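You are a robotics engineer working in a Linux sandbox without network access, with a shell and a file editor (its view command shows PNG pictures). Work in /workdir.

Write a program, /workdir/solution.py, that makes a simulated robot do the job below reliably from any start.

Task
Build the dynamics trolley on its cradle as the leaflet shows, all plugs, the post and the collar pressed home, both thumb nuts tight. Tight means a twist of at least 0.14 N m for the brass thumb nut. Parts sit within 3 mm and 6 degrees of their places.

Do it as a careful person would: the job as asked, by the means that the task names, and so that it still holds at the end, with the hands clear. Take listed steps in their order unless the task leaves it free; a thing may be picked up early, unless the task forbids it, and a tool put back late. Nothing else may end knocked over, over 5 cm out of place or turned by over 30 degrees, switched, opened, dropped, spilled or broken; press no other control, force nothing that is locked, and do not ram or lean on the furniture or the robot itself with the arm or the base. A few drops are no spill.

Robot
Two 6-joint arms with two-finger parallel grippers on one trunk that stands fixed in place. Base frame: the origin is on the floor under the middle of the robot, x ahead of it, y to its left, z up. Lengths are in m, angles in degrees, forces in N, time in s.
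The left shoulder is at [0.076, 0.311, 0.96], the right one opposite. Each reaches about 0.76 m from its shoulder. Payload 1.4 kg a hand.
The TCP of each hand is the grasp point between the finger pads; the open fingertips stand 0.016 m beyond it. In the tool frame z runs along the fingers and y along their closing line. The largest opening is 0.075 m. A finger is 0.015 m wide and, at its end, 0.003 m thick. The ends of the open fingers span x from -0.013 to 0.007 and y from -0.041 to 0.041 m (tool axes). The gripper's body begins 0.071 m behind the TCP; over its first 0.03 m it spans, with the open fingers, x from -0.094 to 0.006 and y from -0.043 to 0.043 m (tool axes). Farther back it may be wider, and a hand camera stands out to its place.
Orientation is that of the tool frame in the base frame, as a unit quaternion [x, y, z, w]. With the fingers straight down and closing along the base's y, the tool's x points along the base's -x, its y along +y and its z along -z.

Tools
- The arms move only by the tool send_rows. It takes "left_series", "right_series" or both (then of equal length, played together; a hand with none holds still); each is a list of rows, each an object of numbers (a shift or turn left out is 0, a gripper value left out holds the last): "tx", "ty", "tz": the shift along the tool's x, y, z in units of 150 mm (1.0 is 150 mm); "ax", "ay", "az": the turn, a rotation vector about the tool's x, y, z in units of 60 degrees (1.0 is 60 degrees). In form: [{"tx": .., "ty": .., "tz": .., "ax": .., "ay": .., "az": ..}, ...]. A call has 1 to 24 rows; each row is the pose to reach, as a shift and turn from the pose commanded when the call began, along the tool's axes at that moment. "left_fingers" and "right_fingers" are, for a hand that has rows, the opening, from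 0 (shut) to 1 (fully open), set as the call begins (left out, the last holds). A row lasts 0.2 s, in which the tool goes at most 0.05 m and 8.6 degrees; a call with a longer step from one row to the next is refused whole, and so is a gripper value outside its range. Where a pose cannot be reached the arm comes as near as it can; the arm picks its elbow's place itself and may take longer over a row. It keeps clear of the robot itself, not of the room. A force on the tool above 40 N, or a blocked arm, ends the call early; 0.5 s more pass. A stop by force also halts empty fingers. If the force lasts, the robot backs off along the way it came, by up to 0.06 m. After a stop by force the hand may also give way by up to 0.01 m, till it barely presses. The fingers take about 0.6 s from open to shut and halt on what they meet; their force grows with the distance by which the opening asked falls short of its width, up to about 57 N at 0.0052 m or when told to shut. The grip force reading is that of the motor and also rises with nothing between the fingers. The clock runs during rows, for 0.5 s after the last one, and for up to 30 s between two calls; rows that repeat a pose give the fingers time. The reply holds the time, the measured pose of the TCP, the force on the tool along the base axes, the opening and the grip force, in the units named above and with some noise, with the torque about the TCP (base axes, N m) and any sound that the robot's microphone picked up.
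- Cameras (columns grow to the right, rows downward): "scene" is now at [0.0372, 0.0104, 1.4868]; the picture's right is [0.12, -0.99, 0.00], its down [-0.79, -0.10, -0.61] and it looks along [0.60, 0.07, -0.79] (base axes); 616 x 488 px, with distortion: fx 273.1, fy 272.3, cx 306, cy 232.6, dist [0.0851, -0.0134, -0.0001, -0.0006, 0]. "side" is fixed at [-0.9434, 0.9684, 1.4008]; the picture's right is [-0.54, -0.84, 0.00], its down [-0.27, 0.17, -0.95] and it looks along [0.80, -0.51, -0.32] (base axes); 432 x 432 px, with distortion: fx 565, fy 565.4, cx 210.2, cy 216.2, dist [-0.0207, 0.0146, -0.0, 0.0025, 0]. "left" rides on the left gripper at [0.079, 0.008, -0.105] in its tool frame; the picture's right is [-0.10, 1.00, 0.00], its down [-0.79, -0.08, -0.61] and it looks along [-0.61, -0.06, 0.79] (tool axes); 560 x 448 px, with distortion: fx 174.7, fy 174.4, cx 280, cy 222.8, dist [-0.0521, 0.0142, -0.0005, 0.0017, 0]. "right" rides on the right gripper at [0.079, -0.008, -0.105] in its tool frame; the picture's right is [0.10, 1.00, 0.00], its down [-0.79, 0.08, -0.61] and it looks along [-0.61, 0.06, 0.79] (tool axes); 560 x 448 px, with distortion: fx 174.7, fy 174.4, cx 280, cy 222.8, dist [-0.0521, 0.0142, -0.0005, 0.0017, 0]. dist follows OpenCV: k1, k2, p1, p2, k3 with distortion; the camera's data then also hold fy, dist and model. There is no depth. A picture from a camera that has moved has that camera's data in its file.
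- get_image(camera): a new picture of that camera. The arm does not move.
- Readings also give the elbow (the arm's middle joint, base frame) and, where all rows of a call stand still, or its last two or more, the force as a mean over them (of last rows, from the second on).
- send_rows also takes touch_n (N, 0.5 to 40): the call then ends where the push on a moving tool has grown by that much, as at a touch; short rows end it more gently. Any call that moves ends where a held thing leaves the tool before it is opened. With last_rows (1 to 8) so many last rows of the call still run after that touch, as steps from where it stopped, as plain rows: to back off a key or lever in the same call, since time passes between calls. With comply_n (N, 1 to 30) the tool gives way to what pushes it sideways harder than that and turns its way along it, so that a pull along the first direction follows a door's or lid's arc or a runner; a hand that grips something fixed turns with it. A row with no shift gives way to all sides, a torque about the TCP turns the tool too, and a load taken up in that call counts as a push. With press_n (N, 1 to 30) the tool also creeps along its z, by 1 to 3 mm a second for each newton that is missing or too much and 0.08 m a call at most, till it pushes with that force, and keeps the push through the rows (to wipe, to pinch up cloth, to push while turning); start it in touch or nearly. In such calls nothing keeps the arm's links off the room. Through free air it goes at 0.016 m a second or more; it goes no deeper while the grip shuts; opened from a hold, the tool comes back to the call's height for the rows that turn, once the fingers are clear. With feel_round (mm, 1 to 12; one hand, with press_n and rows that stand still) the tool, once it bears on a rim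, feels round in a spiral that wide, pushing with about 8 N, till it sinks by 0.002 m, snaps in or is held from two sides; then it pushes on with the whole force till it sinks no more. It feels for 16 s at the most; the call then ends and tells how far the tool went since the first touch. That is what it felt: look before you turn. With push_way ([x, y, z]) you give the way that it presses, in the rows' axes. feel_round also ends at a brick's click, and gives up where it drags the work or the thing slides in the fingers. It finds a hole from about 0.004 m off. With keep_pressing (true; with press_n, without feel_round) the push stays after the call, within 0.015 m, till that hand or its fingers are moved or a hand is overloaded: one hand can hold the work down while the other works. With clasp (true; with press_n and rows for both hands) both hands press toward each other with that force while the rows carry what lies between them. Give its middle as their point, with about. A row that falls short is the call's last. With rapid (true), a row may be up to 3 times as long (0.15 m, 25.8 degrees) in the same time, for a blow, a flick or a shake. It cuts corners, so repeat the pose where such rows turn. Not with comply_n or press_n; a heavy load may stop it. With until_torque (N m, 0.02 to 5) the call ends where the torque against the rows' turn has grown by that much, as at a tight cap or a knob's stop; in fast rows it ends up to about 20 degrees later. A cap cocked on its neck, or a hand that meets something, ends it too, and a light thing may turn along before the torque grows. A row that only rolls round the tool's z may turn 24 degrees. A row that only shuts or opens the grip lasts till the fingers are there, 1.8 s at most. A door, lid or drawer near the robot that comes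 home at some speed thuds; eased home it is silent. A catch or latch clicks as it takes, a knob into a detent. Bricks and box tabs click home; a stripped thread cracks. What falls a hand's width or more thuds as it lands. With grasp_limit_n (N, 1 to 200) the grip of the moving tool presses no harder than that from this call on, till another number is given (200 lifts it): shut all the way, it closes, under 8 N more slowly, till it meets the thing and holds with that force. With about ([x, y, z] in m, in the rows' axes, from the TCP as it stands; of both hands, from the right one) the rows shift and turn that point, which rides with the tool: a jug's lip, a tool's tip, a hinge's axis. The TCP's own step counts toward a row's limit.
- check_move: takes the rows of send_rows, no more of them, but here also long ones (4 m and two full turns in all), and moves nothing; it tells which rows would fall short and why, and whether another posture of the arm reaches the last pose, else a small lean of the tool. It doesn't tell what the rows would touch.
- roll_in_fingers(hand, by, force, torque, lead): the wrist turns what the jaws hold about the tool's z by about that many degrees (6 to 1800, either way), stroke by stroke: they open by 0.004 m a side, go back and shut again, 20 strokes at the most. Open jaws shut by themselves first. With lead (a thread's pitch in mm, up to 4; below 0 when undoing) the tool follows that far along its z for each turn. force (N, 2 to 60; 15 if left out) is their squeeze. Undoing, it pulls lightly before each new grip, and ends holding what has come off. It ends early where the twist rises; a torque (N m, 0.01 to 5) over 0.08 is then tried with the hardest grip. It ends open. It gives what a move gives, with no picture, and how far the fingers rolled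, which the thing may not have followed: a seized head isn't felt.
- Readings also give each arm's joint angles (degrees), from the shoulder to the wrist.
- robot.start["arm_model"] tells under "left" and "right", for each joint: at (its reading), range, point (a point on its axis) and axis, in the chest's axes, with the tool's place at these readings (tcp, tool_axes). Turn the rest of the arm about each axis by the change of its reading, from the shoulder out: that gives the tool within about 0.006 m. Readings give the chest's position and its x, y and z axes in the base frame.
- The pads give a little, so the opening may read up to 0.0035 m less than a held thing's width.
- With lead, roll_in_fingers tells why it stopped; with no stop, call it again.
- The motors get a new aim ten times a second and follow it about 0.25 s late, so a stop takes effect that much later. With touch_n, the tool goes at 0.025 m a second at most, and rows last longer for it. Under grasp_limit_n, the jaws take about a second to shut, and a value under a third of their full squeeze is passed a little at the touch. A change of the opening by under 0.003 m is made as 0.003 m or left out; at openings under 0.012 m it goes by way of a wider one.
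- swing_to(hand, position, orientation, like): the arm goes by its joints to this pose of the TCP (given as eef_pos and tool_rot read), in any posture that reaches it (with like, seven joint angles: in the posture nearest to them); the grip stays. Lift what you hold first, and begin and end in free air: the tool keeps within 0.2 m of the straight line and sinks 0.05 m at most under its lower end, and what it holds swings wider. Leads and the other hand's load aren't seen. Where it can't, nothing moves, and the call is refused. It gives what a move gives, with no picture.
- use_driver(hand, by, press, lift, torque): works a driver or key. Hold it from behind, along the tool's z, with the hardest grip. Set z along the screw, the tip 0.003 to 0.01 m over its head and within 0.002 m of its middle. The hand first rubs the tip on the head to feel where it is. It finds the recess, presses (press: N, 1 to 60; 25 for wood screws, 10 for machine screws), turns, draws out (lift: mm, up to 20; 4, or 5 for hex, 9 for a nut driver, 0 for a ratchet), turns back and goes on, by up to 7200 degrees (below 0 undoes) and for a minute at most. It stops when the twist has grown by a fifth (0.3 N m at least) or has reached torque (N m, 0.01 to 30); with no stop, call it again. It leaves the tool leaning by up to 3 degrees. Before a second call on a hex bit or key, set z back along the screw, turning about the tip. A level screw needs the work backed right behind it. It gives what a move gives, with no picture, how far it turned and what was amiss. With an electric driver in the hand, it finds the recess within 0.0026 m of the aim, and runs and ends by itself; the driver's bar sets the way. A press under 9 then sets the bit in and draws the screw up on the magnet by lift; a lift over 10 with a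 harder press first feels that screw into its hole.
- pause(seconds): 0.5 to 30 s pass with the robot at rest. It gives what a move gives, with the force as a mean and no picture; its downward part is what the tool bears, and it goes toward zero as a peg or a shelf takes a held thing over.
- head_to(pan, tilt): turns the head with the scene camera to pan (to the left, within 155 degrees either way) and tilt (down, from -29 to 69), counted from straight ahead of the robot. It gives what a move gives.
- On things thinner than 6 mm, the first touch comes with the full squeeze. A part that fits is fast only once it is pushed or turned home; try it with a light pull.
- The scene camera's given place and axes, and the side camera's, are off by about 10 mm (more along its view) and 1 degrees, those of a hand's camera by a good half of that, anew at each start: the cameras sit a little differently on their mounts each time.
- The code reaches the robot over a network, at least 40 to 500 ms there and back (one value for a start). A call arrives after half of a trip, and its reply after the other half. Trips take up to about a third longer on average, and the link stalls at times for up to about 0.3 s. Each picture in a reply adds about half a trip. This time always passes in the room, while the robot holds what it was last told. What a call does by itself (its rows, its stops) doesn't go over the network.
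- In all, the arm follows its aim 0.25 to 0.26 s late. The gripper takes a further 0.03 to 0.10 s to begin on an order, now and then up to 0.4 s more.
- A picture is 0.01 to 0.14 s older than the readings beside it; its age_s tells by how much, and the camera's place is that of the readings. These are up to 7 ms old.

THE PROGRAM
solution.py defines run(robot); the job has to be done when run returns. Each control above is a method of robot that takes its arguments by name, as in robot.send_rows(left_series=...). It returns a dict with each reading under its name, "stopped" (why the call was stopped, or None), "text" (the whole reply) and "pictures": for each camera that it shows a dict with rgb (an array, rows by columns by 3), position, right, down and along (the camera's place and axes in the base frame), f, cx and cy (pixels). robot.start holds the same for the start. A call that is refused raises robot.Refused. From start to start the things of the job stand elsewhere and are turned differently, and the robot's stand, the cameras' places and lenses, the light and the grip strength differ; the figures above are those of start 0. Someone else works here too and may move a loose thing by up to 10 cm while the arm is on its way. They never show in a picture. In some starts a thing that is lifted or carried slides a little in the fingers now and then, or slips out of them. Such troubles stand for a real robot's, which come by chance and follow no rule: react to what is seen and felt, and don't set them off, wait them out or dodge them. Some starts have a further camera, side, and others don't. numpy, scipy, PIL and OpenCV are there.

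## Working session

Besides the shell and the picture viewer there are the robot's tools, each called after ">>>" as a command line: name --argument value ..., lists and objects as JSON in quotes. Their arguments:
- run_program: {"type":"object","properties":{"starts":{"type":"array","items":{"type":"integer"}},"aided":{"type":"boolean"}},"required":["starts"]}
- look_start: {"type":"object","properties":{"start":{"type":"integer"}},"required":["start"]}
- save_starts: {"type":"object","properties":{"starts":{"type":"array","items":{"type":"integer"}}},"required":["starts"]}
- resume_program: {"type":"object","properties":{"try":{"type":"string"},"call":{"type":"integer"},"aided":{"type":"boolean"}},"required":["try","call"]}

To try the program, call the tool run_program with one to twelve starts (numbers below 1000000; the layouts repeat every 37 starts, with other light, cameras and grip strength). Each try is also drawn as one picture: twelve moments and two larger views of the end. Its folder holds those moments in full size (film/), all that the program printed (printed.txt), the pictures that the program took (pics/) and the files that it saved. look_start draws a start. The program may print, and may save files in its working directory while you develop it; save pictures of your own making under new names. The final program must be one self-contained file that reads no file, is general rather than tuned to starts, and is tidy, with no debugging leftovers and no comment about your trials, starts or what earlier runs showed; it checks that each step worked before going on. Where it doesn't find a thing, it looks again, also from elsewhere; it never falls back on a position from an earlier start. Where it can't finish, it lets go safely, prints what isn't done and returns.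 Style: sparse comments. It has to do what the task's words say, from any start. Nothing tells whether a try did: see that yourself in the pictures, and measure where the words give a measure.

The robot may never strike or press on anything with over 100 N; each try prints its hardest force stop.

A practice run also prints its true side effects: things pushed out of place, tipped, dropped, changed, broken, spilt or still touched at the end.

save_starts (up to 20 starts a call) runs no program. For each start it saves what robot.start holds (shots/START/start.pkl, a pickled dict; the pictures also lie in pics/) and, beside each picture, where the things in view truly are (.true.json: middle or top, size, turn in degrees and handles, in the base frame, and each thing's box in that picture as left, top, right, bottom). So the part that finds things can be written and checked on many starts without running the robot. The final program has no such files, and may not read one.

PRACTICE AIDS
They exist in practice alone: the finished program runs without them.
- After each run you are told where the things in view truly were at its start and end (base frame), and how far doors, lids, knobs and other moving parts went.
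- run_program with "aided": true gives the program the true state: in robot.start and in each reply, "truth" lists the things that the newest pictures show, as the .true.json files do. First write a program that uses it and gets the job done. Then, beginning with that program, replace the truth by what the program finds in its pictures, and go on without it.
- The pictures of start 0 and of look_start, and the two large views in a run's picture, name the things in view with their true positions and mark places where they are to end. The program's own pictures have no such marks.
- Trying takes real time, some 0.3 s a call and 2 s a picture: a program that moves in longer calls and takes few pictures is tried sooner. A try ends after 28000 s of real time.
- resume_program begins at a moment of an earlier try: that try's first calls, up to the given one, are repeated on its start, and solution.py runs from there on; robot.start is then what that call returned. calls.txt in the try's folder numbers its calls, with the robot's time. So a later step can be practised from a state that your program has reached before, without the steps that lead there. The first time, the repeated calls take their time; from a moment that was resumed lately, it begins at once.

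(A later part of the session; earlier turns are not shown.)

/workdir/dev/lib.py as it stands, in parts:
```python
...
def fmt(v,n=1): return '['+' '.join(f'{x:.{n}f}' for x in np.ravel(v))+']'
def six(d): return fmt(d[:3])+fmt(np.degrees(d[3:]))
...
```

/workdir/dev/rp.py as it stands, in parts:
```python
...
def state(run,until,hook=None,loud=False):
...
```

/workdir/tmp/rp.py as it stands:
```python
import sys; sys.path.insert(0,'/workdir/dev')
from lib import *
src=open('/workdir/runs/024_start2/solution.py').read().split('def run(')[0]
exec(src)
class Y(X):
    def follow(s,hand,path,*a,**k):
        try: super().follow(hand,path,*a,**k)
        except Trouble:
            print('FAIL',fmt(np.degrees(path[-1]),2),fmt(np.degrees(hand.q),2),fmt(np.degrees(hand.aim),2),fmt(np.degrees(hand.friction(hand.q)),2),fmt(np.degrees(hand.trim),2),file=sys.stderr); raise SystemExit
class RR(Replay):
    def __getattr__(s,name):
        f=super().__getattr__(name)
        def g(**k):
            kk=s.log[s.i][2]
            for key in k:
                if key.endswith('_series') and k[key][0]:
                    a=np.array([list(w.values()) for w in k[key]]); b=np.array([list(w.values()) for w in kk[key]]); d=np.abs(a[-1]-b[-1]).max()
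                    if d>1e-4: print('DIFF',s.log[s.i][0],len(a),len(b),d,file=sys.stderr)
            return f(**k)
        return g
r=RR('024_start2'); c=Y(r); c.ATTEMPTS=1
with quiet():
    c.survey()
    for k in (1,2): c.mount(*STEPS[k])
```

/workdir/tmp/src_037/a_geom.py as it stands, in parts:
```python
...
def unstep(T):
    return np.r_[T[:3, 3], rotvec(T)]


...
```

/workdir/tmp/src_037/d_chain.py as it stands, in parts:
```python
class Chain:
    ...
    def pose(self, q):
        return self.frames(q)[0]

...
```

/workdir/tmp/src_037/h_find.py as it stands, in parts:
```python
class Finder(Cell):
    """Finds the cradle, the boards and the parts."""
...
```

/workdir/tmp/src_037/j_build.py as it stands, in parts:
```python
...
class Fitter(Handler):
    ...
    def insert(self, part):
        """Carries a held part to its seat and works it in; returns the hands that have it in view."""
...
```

View /workdir/tmp/a.png

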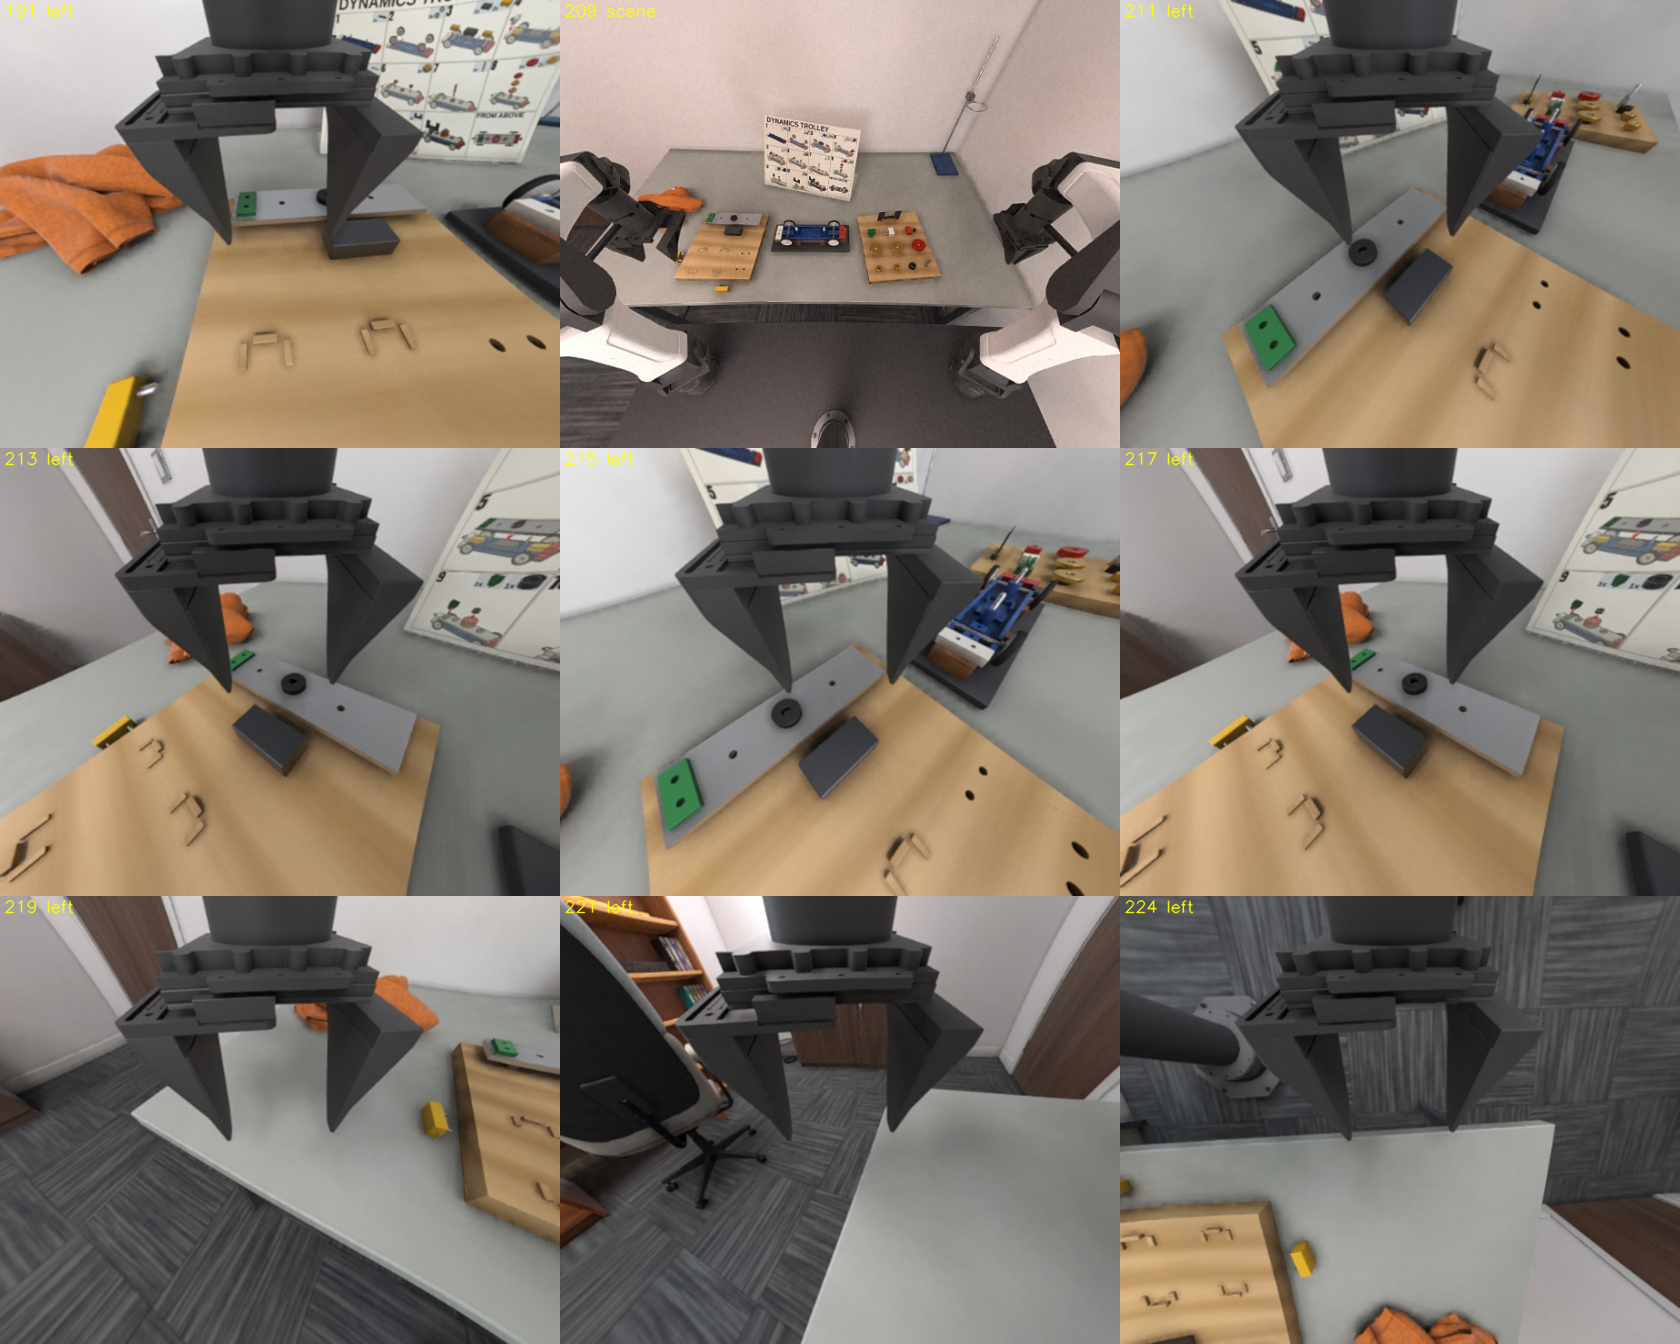

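```bash
cd /workdir && cat dev/rp.py; cd tmp; cat > d2.py <<'E'
import sys; sys.path.insert(0,'/workdir/dev')
from rp import *
import rp
fl=Finder.floors; gs=Finder.guess
def floors(s,spot):
    r=fl(s,spot); print('floors',fmt(spot),r, 'head',s.head.pose[:3,3]); return r
def guess(s,picture,camera,body,poses,reach,blur):
    sc,p=gs(s,picture,camera,body,poses,reach,blur); k=np.argsort(-sc)[:3]; print('guess',len(poses),[(round(sc[i],1),six(unstep(p[i]))) for i in k]); return sc,p
Finder.floors=floors; Finder.guess=guess
c=state('037_start188',221)
E
SRC=/workdir/tmp/src_037 python3 d2.py
```

```text
"""state(run, call): the builder as it was at that call of a dbg run (SRC must be that run's source)"""
from lib import *
import lib
Dev=talkative(TOP)
def state(run,until,hook=None,loud=False):
    d=f'/workdir/runs/{run}'; ns=[int(os.path.basename(f)[1:-4]) for f in glob.glob(d+'/s[0-9]*.pkl')]; n=max([k for k in ns if k<=until],default=0)
    r=Again(run,n,until); cwd=os.getcwd(); os.makedirs('/workdir/tmp/rp',exist_ok=True); os.chdir('/workdir/tmp/rp')
    with contextlib.redirect_stdout(sys.stdout if loud else open('log.txt','w')):
        if n: c=load(f'{d}/s{n}.pkl',r); del c.todo[0]
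        else: c=Dev(r)
        if hook: hook(c)
        try:
            if not n: c.persist('looking round',lambda a:c.survey())
            while c.todo: c.mount(*c.todo[0]); del c.todo[0]
            c.persist('putting the board back',c.put_back)
        except Again.Halt: pass
    os.chdir(cwd); return c
def wire(hand,items,centre,half=45,S=6):
    pic,cam=hand.picture,hand.camera.pose; u,v=pic.project(apply(inv(cam),centre)).astype(int)
    im=cv2.resize(np.clip(pic.rgb[v-half:v+half,u-half:u+half,::-1],0,255).astype(np.uint8),None,fx=S,fy=S,interpolation=cv2.INTER_CUBIC)
    for pts,col in items:
        for q in (pic.project(apply(inv(cam),pts))-(u-half,v-half)+.5)*S: cv2.circle(im,tuple(int(x) for x in q),1,col,-1)
    return cv2.rotate(im,cv2.ROTATE_180)
def circle(T,x,y,z,r): return apply(T,np.array([(x+r*np.cos(a),y+r*np.sin(a),z) for a in np.arange(0,6.28,.3)]))
```

```bash
cd /workdir/tmp; sed -i 's/c=state(.037_start188.,221)/c=state("037_start188",221,loud=True)/' d2.py; SRC=/workdir/tmp/src_037 python3 d2.py
```

```text
#187 0s PLAN ballast 1.5 [('l', 60, 10)] 1s
#189 318s   look l board 0.81 ballast 0.64
#191 320s   look l board 0.80 ballast -0.05
#197 329s   settle 2.02 in 4
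#198 331s   closed 0.0/60.0 [0.4 -0.9 0.5][0.0 0.3 -0.1]
#198 331s TROUBLE Trouble the left fingers missed the ballast shut41<close_on64<grasp80<pick_up17<bring48<fit120
Fitting the ballast, attempt 1: the left fingers missed the ballast.
#204 341s   look l board 0.83 ballast 0.00
#206 347s   look l board 0.71 ballast 0.00
floors [524.0 427.0 758.0] [[516.02 420.02 762.  ]] head [  28.76   -6.6  1503.09]
#211 358s   look l cradle 0.76
guess 144 [(np.float64(5.2), '[510.2 403.9 762.0][0.0 0.0 -93.1]'), (np.float64(5.2), '[510.2 403.9 762.0][0.0 0.0 86.9]'), (np.float64(5.1), '[510.2 403.9 782.0][119.4 -134.7 -0.0]')]
#213 364s   look l cradle 0.34
guess 50 [(np.float64(3.1), '[509.3 403.9 762.0][0.0 0.0 -93.1]'), (np.float64(3.1), '[509.3 403.9 762.0][0.0 0.0 86.9]'), (np.float64(2.9), '[509.3 403.7 782.0][130.7 -123.8 0.0]')]
#213 364s inspect ballast [524.0 427.0 758.0] False [0.0 -0.0 -1260.2][-0.0 -0.0 -0.0]
floors [524.0 397.0 758.0] [[518.71 392.68 761.  ]] head [  30.29   -5.85 1504.22]
#215 370s   look l cradle 0.76
guess 144 [(np.float64(5.3), '[511.4 404.4 761.0][0.0 0.0 -93.1]'), (np.float64(5.3), '[511.4 404.4 761.0][0.0 0.0 86.9]'), (np.float64(5.2), '[511.4 404.4 781.0][134.7 119.4 0.0]')]
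#217 376s   look l cradle 0.34
guess 50 [(np.float64(3.2), '[509.7 403.6 761.0][0.0 0.0 86.9]'), (np.float64(3.2), '[509.7 403.6 761.0][0.0 0.0 -93.1]'), (np.float64(3.0), '[510.3 403.4 781.0][123.8 130.7 0.0]')]
#217 376s inspect ballast [524.0 397.0 758.0] False [0.0 -0.0 -1260.2][-0.0 -0.0 -0.0]
floors [263.0 703.0 758.0] [[263.   703.   739.77]] head [  30.46   -5.96 1504.25]
#219 382s   look l cradle 9.00
guess 144 [(np.float64(0.8), '[250.7 715.2 754.8][62.0 -79.6 -79.6]'), (np.float64(0.7), '[231.3 720.1 754.8][75.4 58.7 58.7]'), (np.float64(0.3), '[231.9 701.2 754.8][79.1 51.1 51.1]')]
#221 388s   look l cradle 9.00
guess 50 [(np.float64(3.9), '[250.3 710.5 754.8][67.2 -72.4 -72.4]'), (np.float64(3.9), '[230.3 711.9 754.8][71.2 66.2 66.2]'), (np.float64(2.5), '[228.9 718.8 754.8][66.5 73.5 73.5]')]
#221 388s   pins ballast kept
#221 388s inspect ballast [263.0 703.0 758.0] True [250.4 710.5 755.2][69.3 -69.1 -69.6]
#221 388s PLAN ballast 4.5 [('l', 60, 50)] 0s
```

```bash
cd /workdir; grep -E "TROUBLE.*(not where|was not found|missed the)" runs/0[23]*/log.txt | grep -v 037_start188 | cut -c1-130; grep -E "inspect" runs/0[23]*/log.txt | grep -v 037_start188 | cut -c6-140 | awk '{print $1,$4,$5,$6,$7,$8,$9,$10}' | sed 's/log.txt://' | head -120
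```

```text
runs/025_start0/log.txt:#1150 2066s TROUBLE Trouble the brass mass was not found search245<refind258<bring22<fit74
runs/025_start0/log.txt:#1171 2112s TROUBLE Trouble the brass mass was not found search245<refind258<bring22<fit74
runs/025_start0/log.txt:#1191 2148s TROUBLE Trouble the brass mass was not found search245<refind258<bring22<fit74
runs/025_start0/log.txt:#1212 2191s TROUBLE Trouble the brass mass was not found search245<refind258<bring22<fit74
runs/025_start4/log.txt:#1042 1775s TROUBLE Trouble the collar is not where it was approach67<grasp71<bring28<fit74
runs/027_start30/log.txt:#25 48s TROUBLE Trouble the left fingers missed the wheel set shut41<close_on55<grasp71<bring31<fit90
runs/027_start33/log.txt:#943 1917s TROUBLE Trouble the right fingers missed the nut shut41<take_hold61<tighten64<<lambda>98
runs/027_start6/log.txt:#141 214s TROUBLE Trouble the left fingers missed the ballast shut41<close_on55<hand_over128<bring33<fit90
runs/027_start6/log.txt:#689 996s TROUBLE Trouble the nut was not found search245<refind258<bring22<fit90
runs/027_start6/log.txt:#711 1038s TROUBLE Trouble the nut was not found search245<refind258<bring22<fit90
runs/027_start6/log.txt:#733 1081s TROUBLE Trouble the nut was not found search245<refind258<bring22<fit90
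runs/027_start6/log.txt:#749 1108s TROUBLE Trouble the nut was not found search245<refind258<bring22<fit90
runs/027_start9/log.txt:#1287 2336s TROUBLE Trouble the right fingers missed the post shut41<close_on55<grasp71<bring31<fit90
runs/027_start9/log.txt:#1302 2369s TROUBLE Trouble the right fingers missed the post shut41<close_on55<grasp71<bring31<fit90
runs/027_start9/log.txt:#1319 2406s TROUBLE Trouble the right fingers missed the post shut41<close_on55<grasp71<bring31<fit90
runs/027_start9/log.txt:#1341 2450s TROUBLE Trouble the left fingers missed the post shut41<close_on55<grasp71<bring31<fit90
runs/028_start38/log.txt:#1130 1939s TROUBLE Trouble the red mass is not where it was approach67<grasp71<bring31<fit99
runs/028_start39/log.txt:#891 1900s TROUBLE Trouble the brass mass is not where it was approach67<grasp71<bring31<fit99
runs/028_start39/log.txt:#939 2042s TROUBLE Trouble the brass mass is not where it was approach67<grasp71<bring31<fit99
runs/028_start42/log.txt:#1671 2843s TROUBLE Trouble the right fingers missed the nut shut41<take_hold61<tighten64<<lambda>107
runs/028_start57/log.txt:#594 867s TROUBLE Trouble the left fingers missed the tow eye shut41<close_on55<hand_over128<bring33<fit9
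runs/028_start57/log.txt:#1639 2819s TROUBLE Trouble the red mass is not where it was approach67<grasp71<bring31<fit99
runs/028_start67/log.txt:#972 1504s TROUBLE Trouble the left fingers missed the nut shut41<take_hold61<tighten64<<lambda>107
runs/033_start125/log.txt:#1400 2823s TROUBLE Trouble the left fingers missed the post shut41<close_on60<grasp76<pick_up17<bring48
runs/033_start125/log.txt:#1419 2863s TROUBLE Trouble the left fingers missed the post shut41<close_on60<grasp76<pick_up17<bring48
runs/033_start125/log.txt:#1436 2900s TROUBLE Trouble the left fingers missed the post shut41<close_on60<grasp76<pick_up17<bring48
runs/033_start125/log.txt:#1456 2942s TROUBLE Trouble the left fingers missed the post shut41<close_on60<grasp76<pick_up17<bring48
runs/033_start126/log.txt:#739 1141s TROUBLE Trouble the tow eye was not found search289<refind304<bring45<fit119
runs/033_start126/log.txt:#834 1393s TROUBLE Trouble the tow eye was not found search289<refind304<bring45<fit119
runs/033_start126/log.txt:#873 1492s TROUBLE Trouble the tow eye was not found search289<refind304<bring45<fit119
runs/033_start132/log.txt:#1942 2984s TROUBLE Trouble the collar is not where it was approach70<grasp76<pick_up17<bring48<fit119
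runs/036_start149/log.txt:#292 503s TROUBLE Trouble the right fingers missed the keeper shut1770<close_on1792<close_on2726<hand_ov
runs/036_start149/log.txt:#520 884s TROUBLE Trouble the nut is not where it was approach1802<grasp1808<pick_up2438<bring2469<fit25
runs/036_start153/log.txt:#2187 3012s TROUBLE Trouble the nut is not where it was approach1802<grasp1808<pick_up2438<bring2469<fit
runs/036_start155/log.txt:#279 503s TROUBLE Trouble the left fingers missed the keeper shut1770<close_on1792<close_on2726<hand_ove
runs/036_start155/log.txt:#940 1645s TROUBLE Trouble the right fingers missed the nut shut1770<take_hold2389<tighten2392<<lambda>2
023_start0/#142 ballast [572.0 91.0 758.0] False [0.0 0.0
023_start0/#146 ballast [575.0 127.0 758.0] False [0.0 0.0
023_start0/#176 ballast [572.0 91.0 758.0] False [-0.0 -0.0
023_start19/#217 keeper [272.0 256.0 758.0] True [267.4 257.4
023_start23/#180 ballast [464.0 127.0 758.0] True [484.6 132.0
023_start23/#193 ballast [464.0 124.0 758.0] True [467.9 111.3
023_start23/#209 ballast [464.0 121.0 758.0] False [0.0 0.0
023_start23/#214 ballast [464.0 85.0 758.0] False [0.0 0.0
023_start23/#219 ballast [185.0 706.0 758.0] True [176.6 703.5
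023_start23/#244 ballast [188.0 706.0 758.0] False [0.0 0.0
023_start23/#248 ballast [182.0 508.0 758.0] False [0.0 0.0
023_start7/#151 keeper [254.0 232.0 758.0] True [249.6 231.4
023_start7/#220 keeper [344.0 229.0 758.0] True [347.2 224.9
023_start7/#243 keeper [311.0 -83.0 758.0] True [312.2 -86.3
025_start0/#151 keeper [317.0 448.0 758.0] True [312.6 451.5
025_start0/#269 keeper [377.0 292.0 758.0] True [379.6 302.8
025_start0/#1138 brass mass [596.0 112.0 758.0] False [-0.0
025_start0/#1147 brass mass [374.0 -248.0 758.0] False [-0.0
025_start0/#1159 brass mass [596.0 112.0 758.0] False [-0.0
025_start0/#1168 brass mass [371.0 -245.0 758.0] False [-0.0
025_start0/#1179 brass mass [596.0 112.0 758.0] False [-0.0
025_start0/#1188 brass mass [374.0 -248.0 758.0] False [-0.0
025_start0/#1202 brass mass [596.0 109.0 758.0] False [0.0
025_start0/#1209 brass mass [374.0 -248.0 758.0] False [0.0
025_start1/#203 keeper [251.0 184.0 758.0] True [243.7 183.0
025_start4/#1055 collar [326.0 -347.0 758.0] True [321.7 -341.9
025_start7/#373 keeper [257.0 235.0 758.0] True [252.8 231.0
025_start7/#436 keeper [347.0 229.0 758.0] True [351.2 224.7
027_start0/#138 keeper [317.0 448.0 758.0] True [312.7 451.2
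027_start0/#232 keeper [377.0 292.0 758.0] True [380.6 302.8
027_start1/#300 keeper [251.0 181.0 758.0] True [244.2 182.4
027_start21/#346 keeper [365.0 202.0 758.0] True [373.2 200.2
027_start21/#488 buffer [587.0 -488.0 758.0] True [575.7 -479.3
027_start23/#202 keeper [338.0 253.0 758.0] True [343.5 249.5
027_start30/#360 keeper [476.0 268.0 758.0] True [473.6 276.5
027_start33/#372 keeper [581.0 118.0 758.0] True [580.6 123.6
027_start6/#210 keeper [548.0 226.0 758.0] True [552.7 221.6
027_start6/#309 keeper [398.0 511.0 758.0] True [407.0 508.5
027_start6/#682 nut [608.0 112.0 758.0] False [0.0 -0.0
027_start6/#698 nut [605.0 112.0 758.0] False [0.0 -0.0
027_start6/#703 nut [401.0 -353.0 758.0] False [0.0 -0.0
027_start6/#720 nut [605.0 112.0 758.0] False [0.0 -0.0
027_start6/#725 nut [404.0 -353.0 758.0] False [0.0 -0.0
027_start6/#742 nut [605.0 112.0 758.0] False [0.0 -0.0
027_start9/#212 keeper [434.0 169.0 758.0] True [433.5 163.2
028_start38/#181 keeper [248.0 178.0 758.0] True [242.5 180.0
028_start38/#1128 red mass [419.0 -458.0 758.0] True [416.3
028_start42/#1032 keeper [311.0 334.0 758.0] True [317.3 332.0
028_start43/#177 keeper [551.0 229.0 758.0] True [556.1 222.4
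028_start43/#296 keeper [404.0 511.0 758.0] True [409.8 509.6
028_start44/#356 keeper [344.0 229.0 758.0] True [347.2 224.0
028_start44/#725 keeper [254.0 235.0 758.0] True [249.3 231.8
028_start46/#118 ballast [554.0 367.0 758.0] True [540.9 350.1
028_start46/#322 keeper [437.0 166.0 758.0] True [441.2 174.2
028_start57/#370 keeper [308.0 475.0 758.0] True [315.3 482.8
028_start57/#1637 red mass [512.0 -359.0 758.0] True [502.9
028_start63/#2061 card [281.0 -56.0 758.0] True [281.2 -92.7
028_start67/#322 keeper [476.0 262.0 758.0] True [476.8 271.8
028_start67/#1579 card [395.0 190.0 758.0] True [391.2 221.1
028_start67/#1616 card [380.0 199.0 758.0] True [369.6 227.1
028_start67/#1682 card [440.0 7.0 758.0] True [418.1 5.9
028_start70/#325 keeper [581.0 118.0 758.0] True [581.7 124.7
033_start117/#165 keeper [548.0 226.0 758.0] True [552.1 220.2
033_start117/#263 keeper [398.0 508.0 758.0] True [405.4 506.6
033_start120/#247 keeper [434.0 172.0 758.0] True [434.2 165.9
033_start126/#488 keeper [410.0 127.0 758.0] True [414.5 133.9
033_start126/#574 tow eye [620.0 -383.0 758.0] True [589.2
033_start126/#693 tow eye [416.0 -719.0 758.0] False [-0.0
033_start126/#697 tow eye [386.0 -647.0 758.0] False [-0.0
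033_start126/#701 tow eye [404.0 -689.0 758.0] False [-0.0
033_start126/#709 tow eye [407.0 715.0 758.0] False [-0.0
033_start126/#715 tow eye [668.0 46.0 758.0] False [-0.0
033_start126/#720 tow eye [671.0 -146.0 758.0] False [-0.0
033_start126/#728 tow eye [419.0 -695.0 758.0] False [-0.0
033_start126/#732 tow eye [407.0 -665.0 758.0] False [-0.0
033_start126/#739 tow eye [434.0 -734.0 758.0] False [-0.0
033_start126/#748 tow eye [419.0 -719.0 758.0] False [-0.0
033_start126/#752 tow eye [389.0 -644.0 758.0] False [-0.0
033_start126/#756 tow eye [407.0 -686.0 758.0] False [-0.0
033_start126/#765 tow eye [671.0 40.0 758.0] True [634.1
033_start126/#779 tow eye [671.0 43.0 758.0] False [-0.0
033_start126/#784 tow eye [671.0 -140.0 758.0] True [635.3
033_start126/#800 tow eye [674.0 -143.0 758.0] False [-0.0
033_start126/#805 tow eye [422.0 -716.0 758.0] False [-0.0
033_start126/#811 tow eye [671.0 37.0 758.0] False [-0.0
033_start126/#820 tow eye [617.0 -173.0 758.0] False [-0.0
033_start126/#827 tow eye [422.0 -698.0 758.0] False [-0.0
033_start126/#834 tow eye [431.0 -734.0 758.0] False [-0.0
033_start126/#844 tow eye [671.0 -146.0 758.0] False [-0.0
033_start126/#850 tow eye [671.0 37.0 758.0] False [-0.0
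033_start126/#855 tow eye [617.0 -176.0 758.0] False [-0.0
033_start126/#866 tow eye [422.0 -692.0 758.0] False [-0.0
033_start126/#873 tow eye [434.0 -728.0 758.0] False [-0.0
033_start126/#883 tow eye [671.0 -140.0 758.0] True [634.3
033_start132/#755 keeper [371.0 202.0 758.0] True [379.7 200.7
033_start132/#1956 collar [512.0 628.0 758.0] False [0.0 -0.0
033_start132/#1961 collar [542.0 628.0 758.0] False [0.0 0.0
033_start132/#1966 collar [428.0 601.0 758.0] False [0.0 0.0
033_start132/#1973 collar [518.0 -464.0 758.0] True [509.5 -455.9
033_start141/#218 keeper [473.0 265.0 758.0] True [472.2 273.2
033_start144/#301 keeper [581.0 118.0 758.0] True [581.2 121.8
036_start148/#133 ballast [536.0 544.0 758.0] True [509.0 508.9
036_start148/#189 keeper [320.0 448.0 758.0] True [314.5 452.1
036_start148/#283 keeper [380.0 295.0 758.0] True [381.9 304.1
036_start149/#263 keeper [251.0 178.0 758.0] True [244.5 180.4
036_start149/#534 nut [311.0 -320.0 758.0] True [307.8 -315.7
036_start151/#164 keeper [287.0 379.0 758.0] True [297.9 384.0
036_start151/#272 keeper [404.0 574.0 758.0] True [409.0 572.2
036_start153/#360 keeper [308.0 337.0 758.0] True [315.8 336.8
036_start155/#169 keeper [254.0 235.0 758.0] True [251.0 232.3
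036_start155/#246 keeper [344.0 229.0 758.0] True [349.0 223.7
037_start197/#207 keeper [332.0 229.0 758.0] True [328.1 234.9
037_start203/#199 keeper [347.0 166.0 758.0] True [350.7 160.0
037_start205/#338 keeper [311.0 478.0 758.0] True [318.1 483.3
037_start208/#226 keeper [344.0 256.0 758.0] True [345.8 249.1
037_start216/#368 buffer [581.0 -293.0 758.0] True [565.3 -283.3
037_start219/#284 keeper [335.0 352.0 758.0] True [343.2 353.2
```

```bash
cd /workdir && wc -l src/* && df -h . | tail -1
```

```text
   217 src/a_geom.py
   181 src/b_models.py
   142 src/c_view.py
    71 src/d_chain.py
   176 src/e_belief.py
   137 src/f_hand.py
   265 src/g_cell.py
   332 src/h_find.py
   201 src/i_plan.py
   618 src/j_build.py
    91 src/k_turn.py
   162 src/l_run.py
  2593 total
/dev/vda        252G   30G   52G  37% /
```

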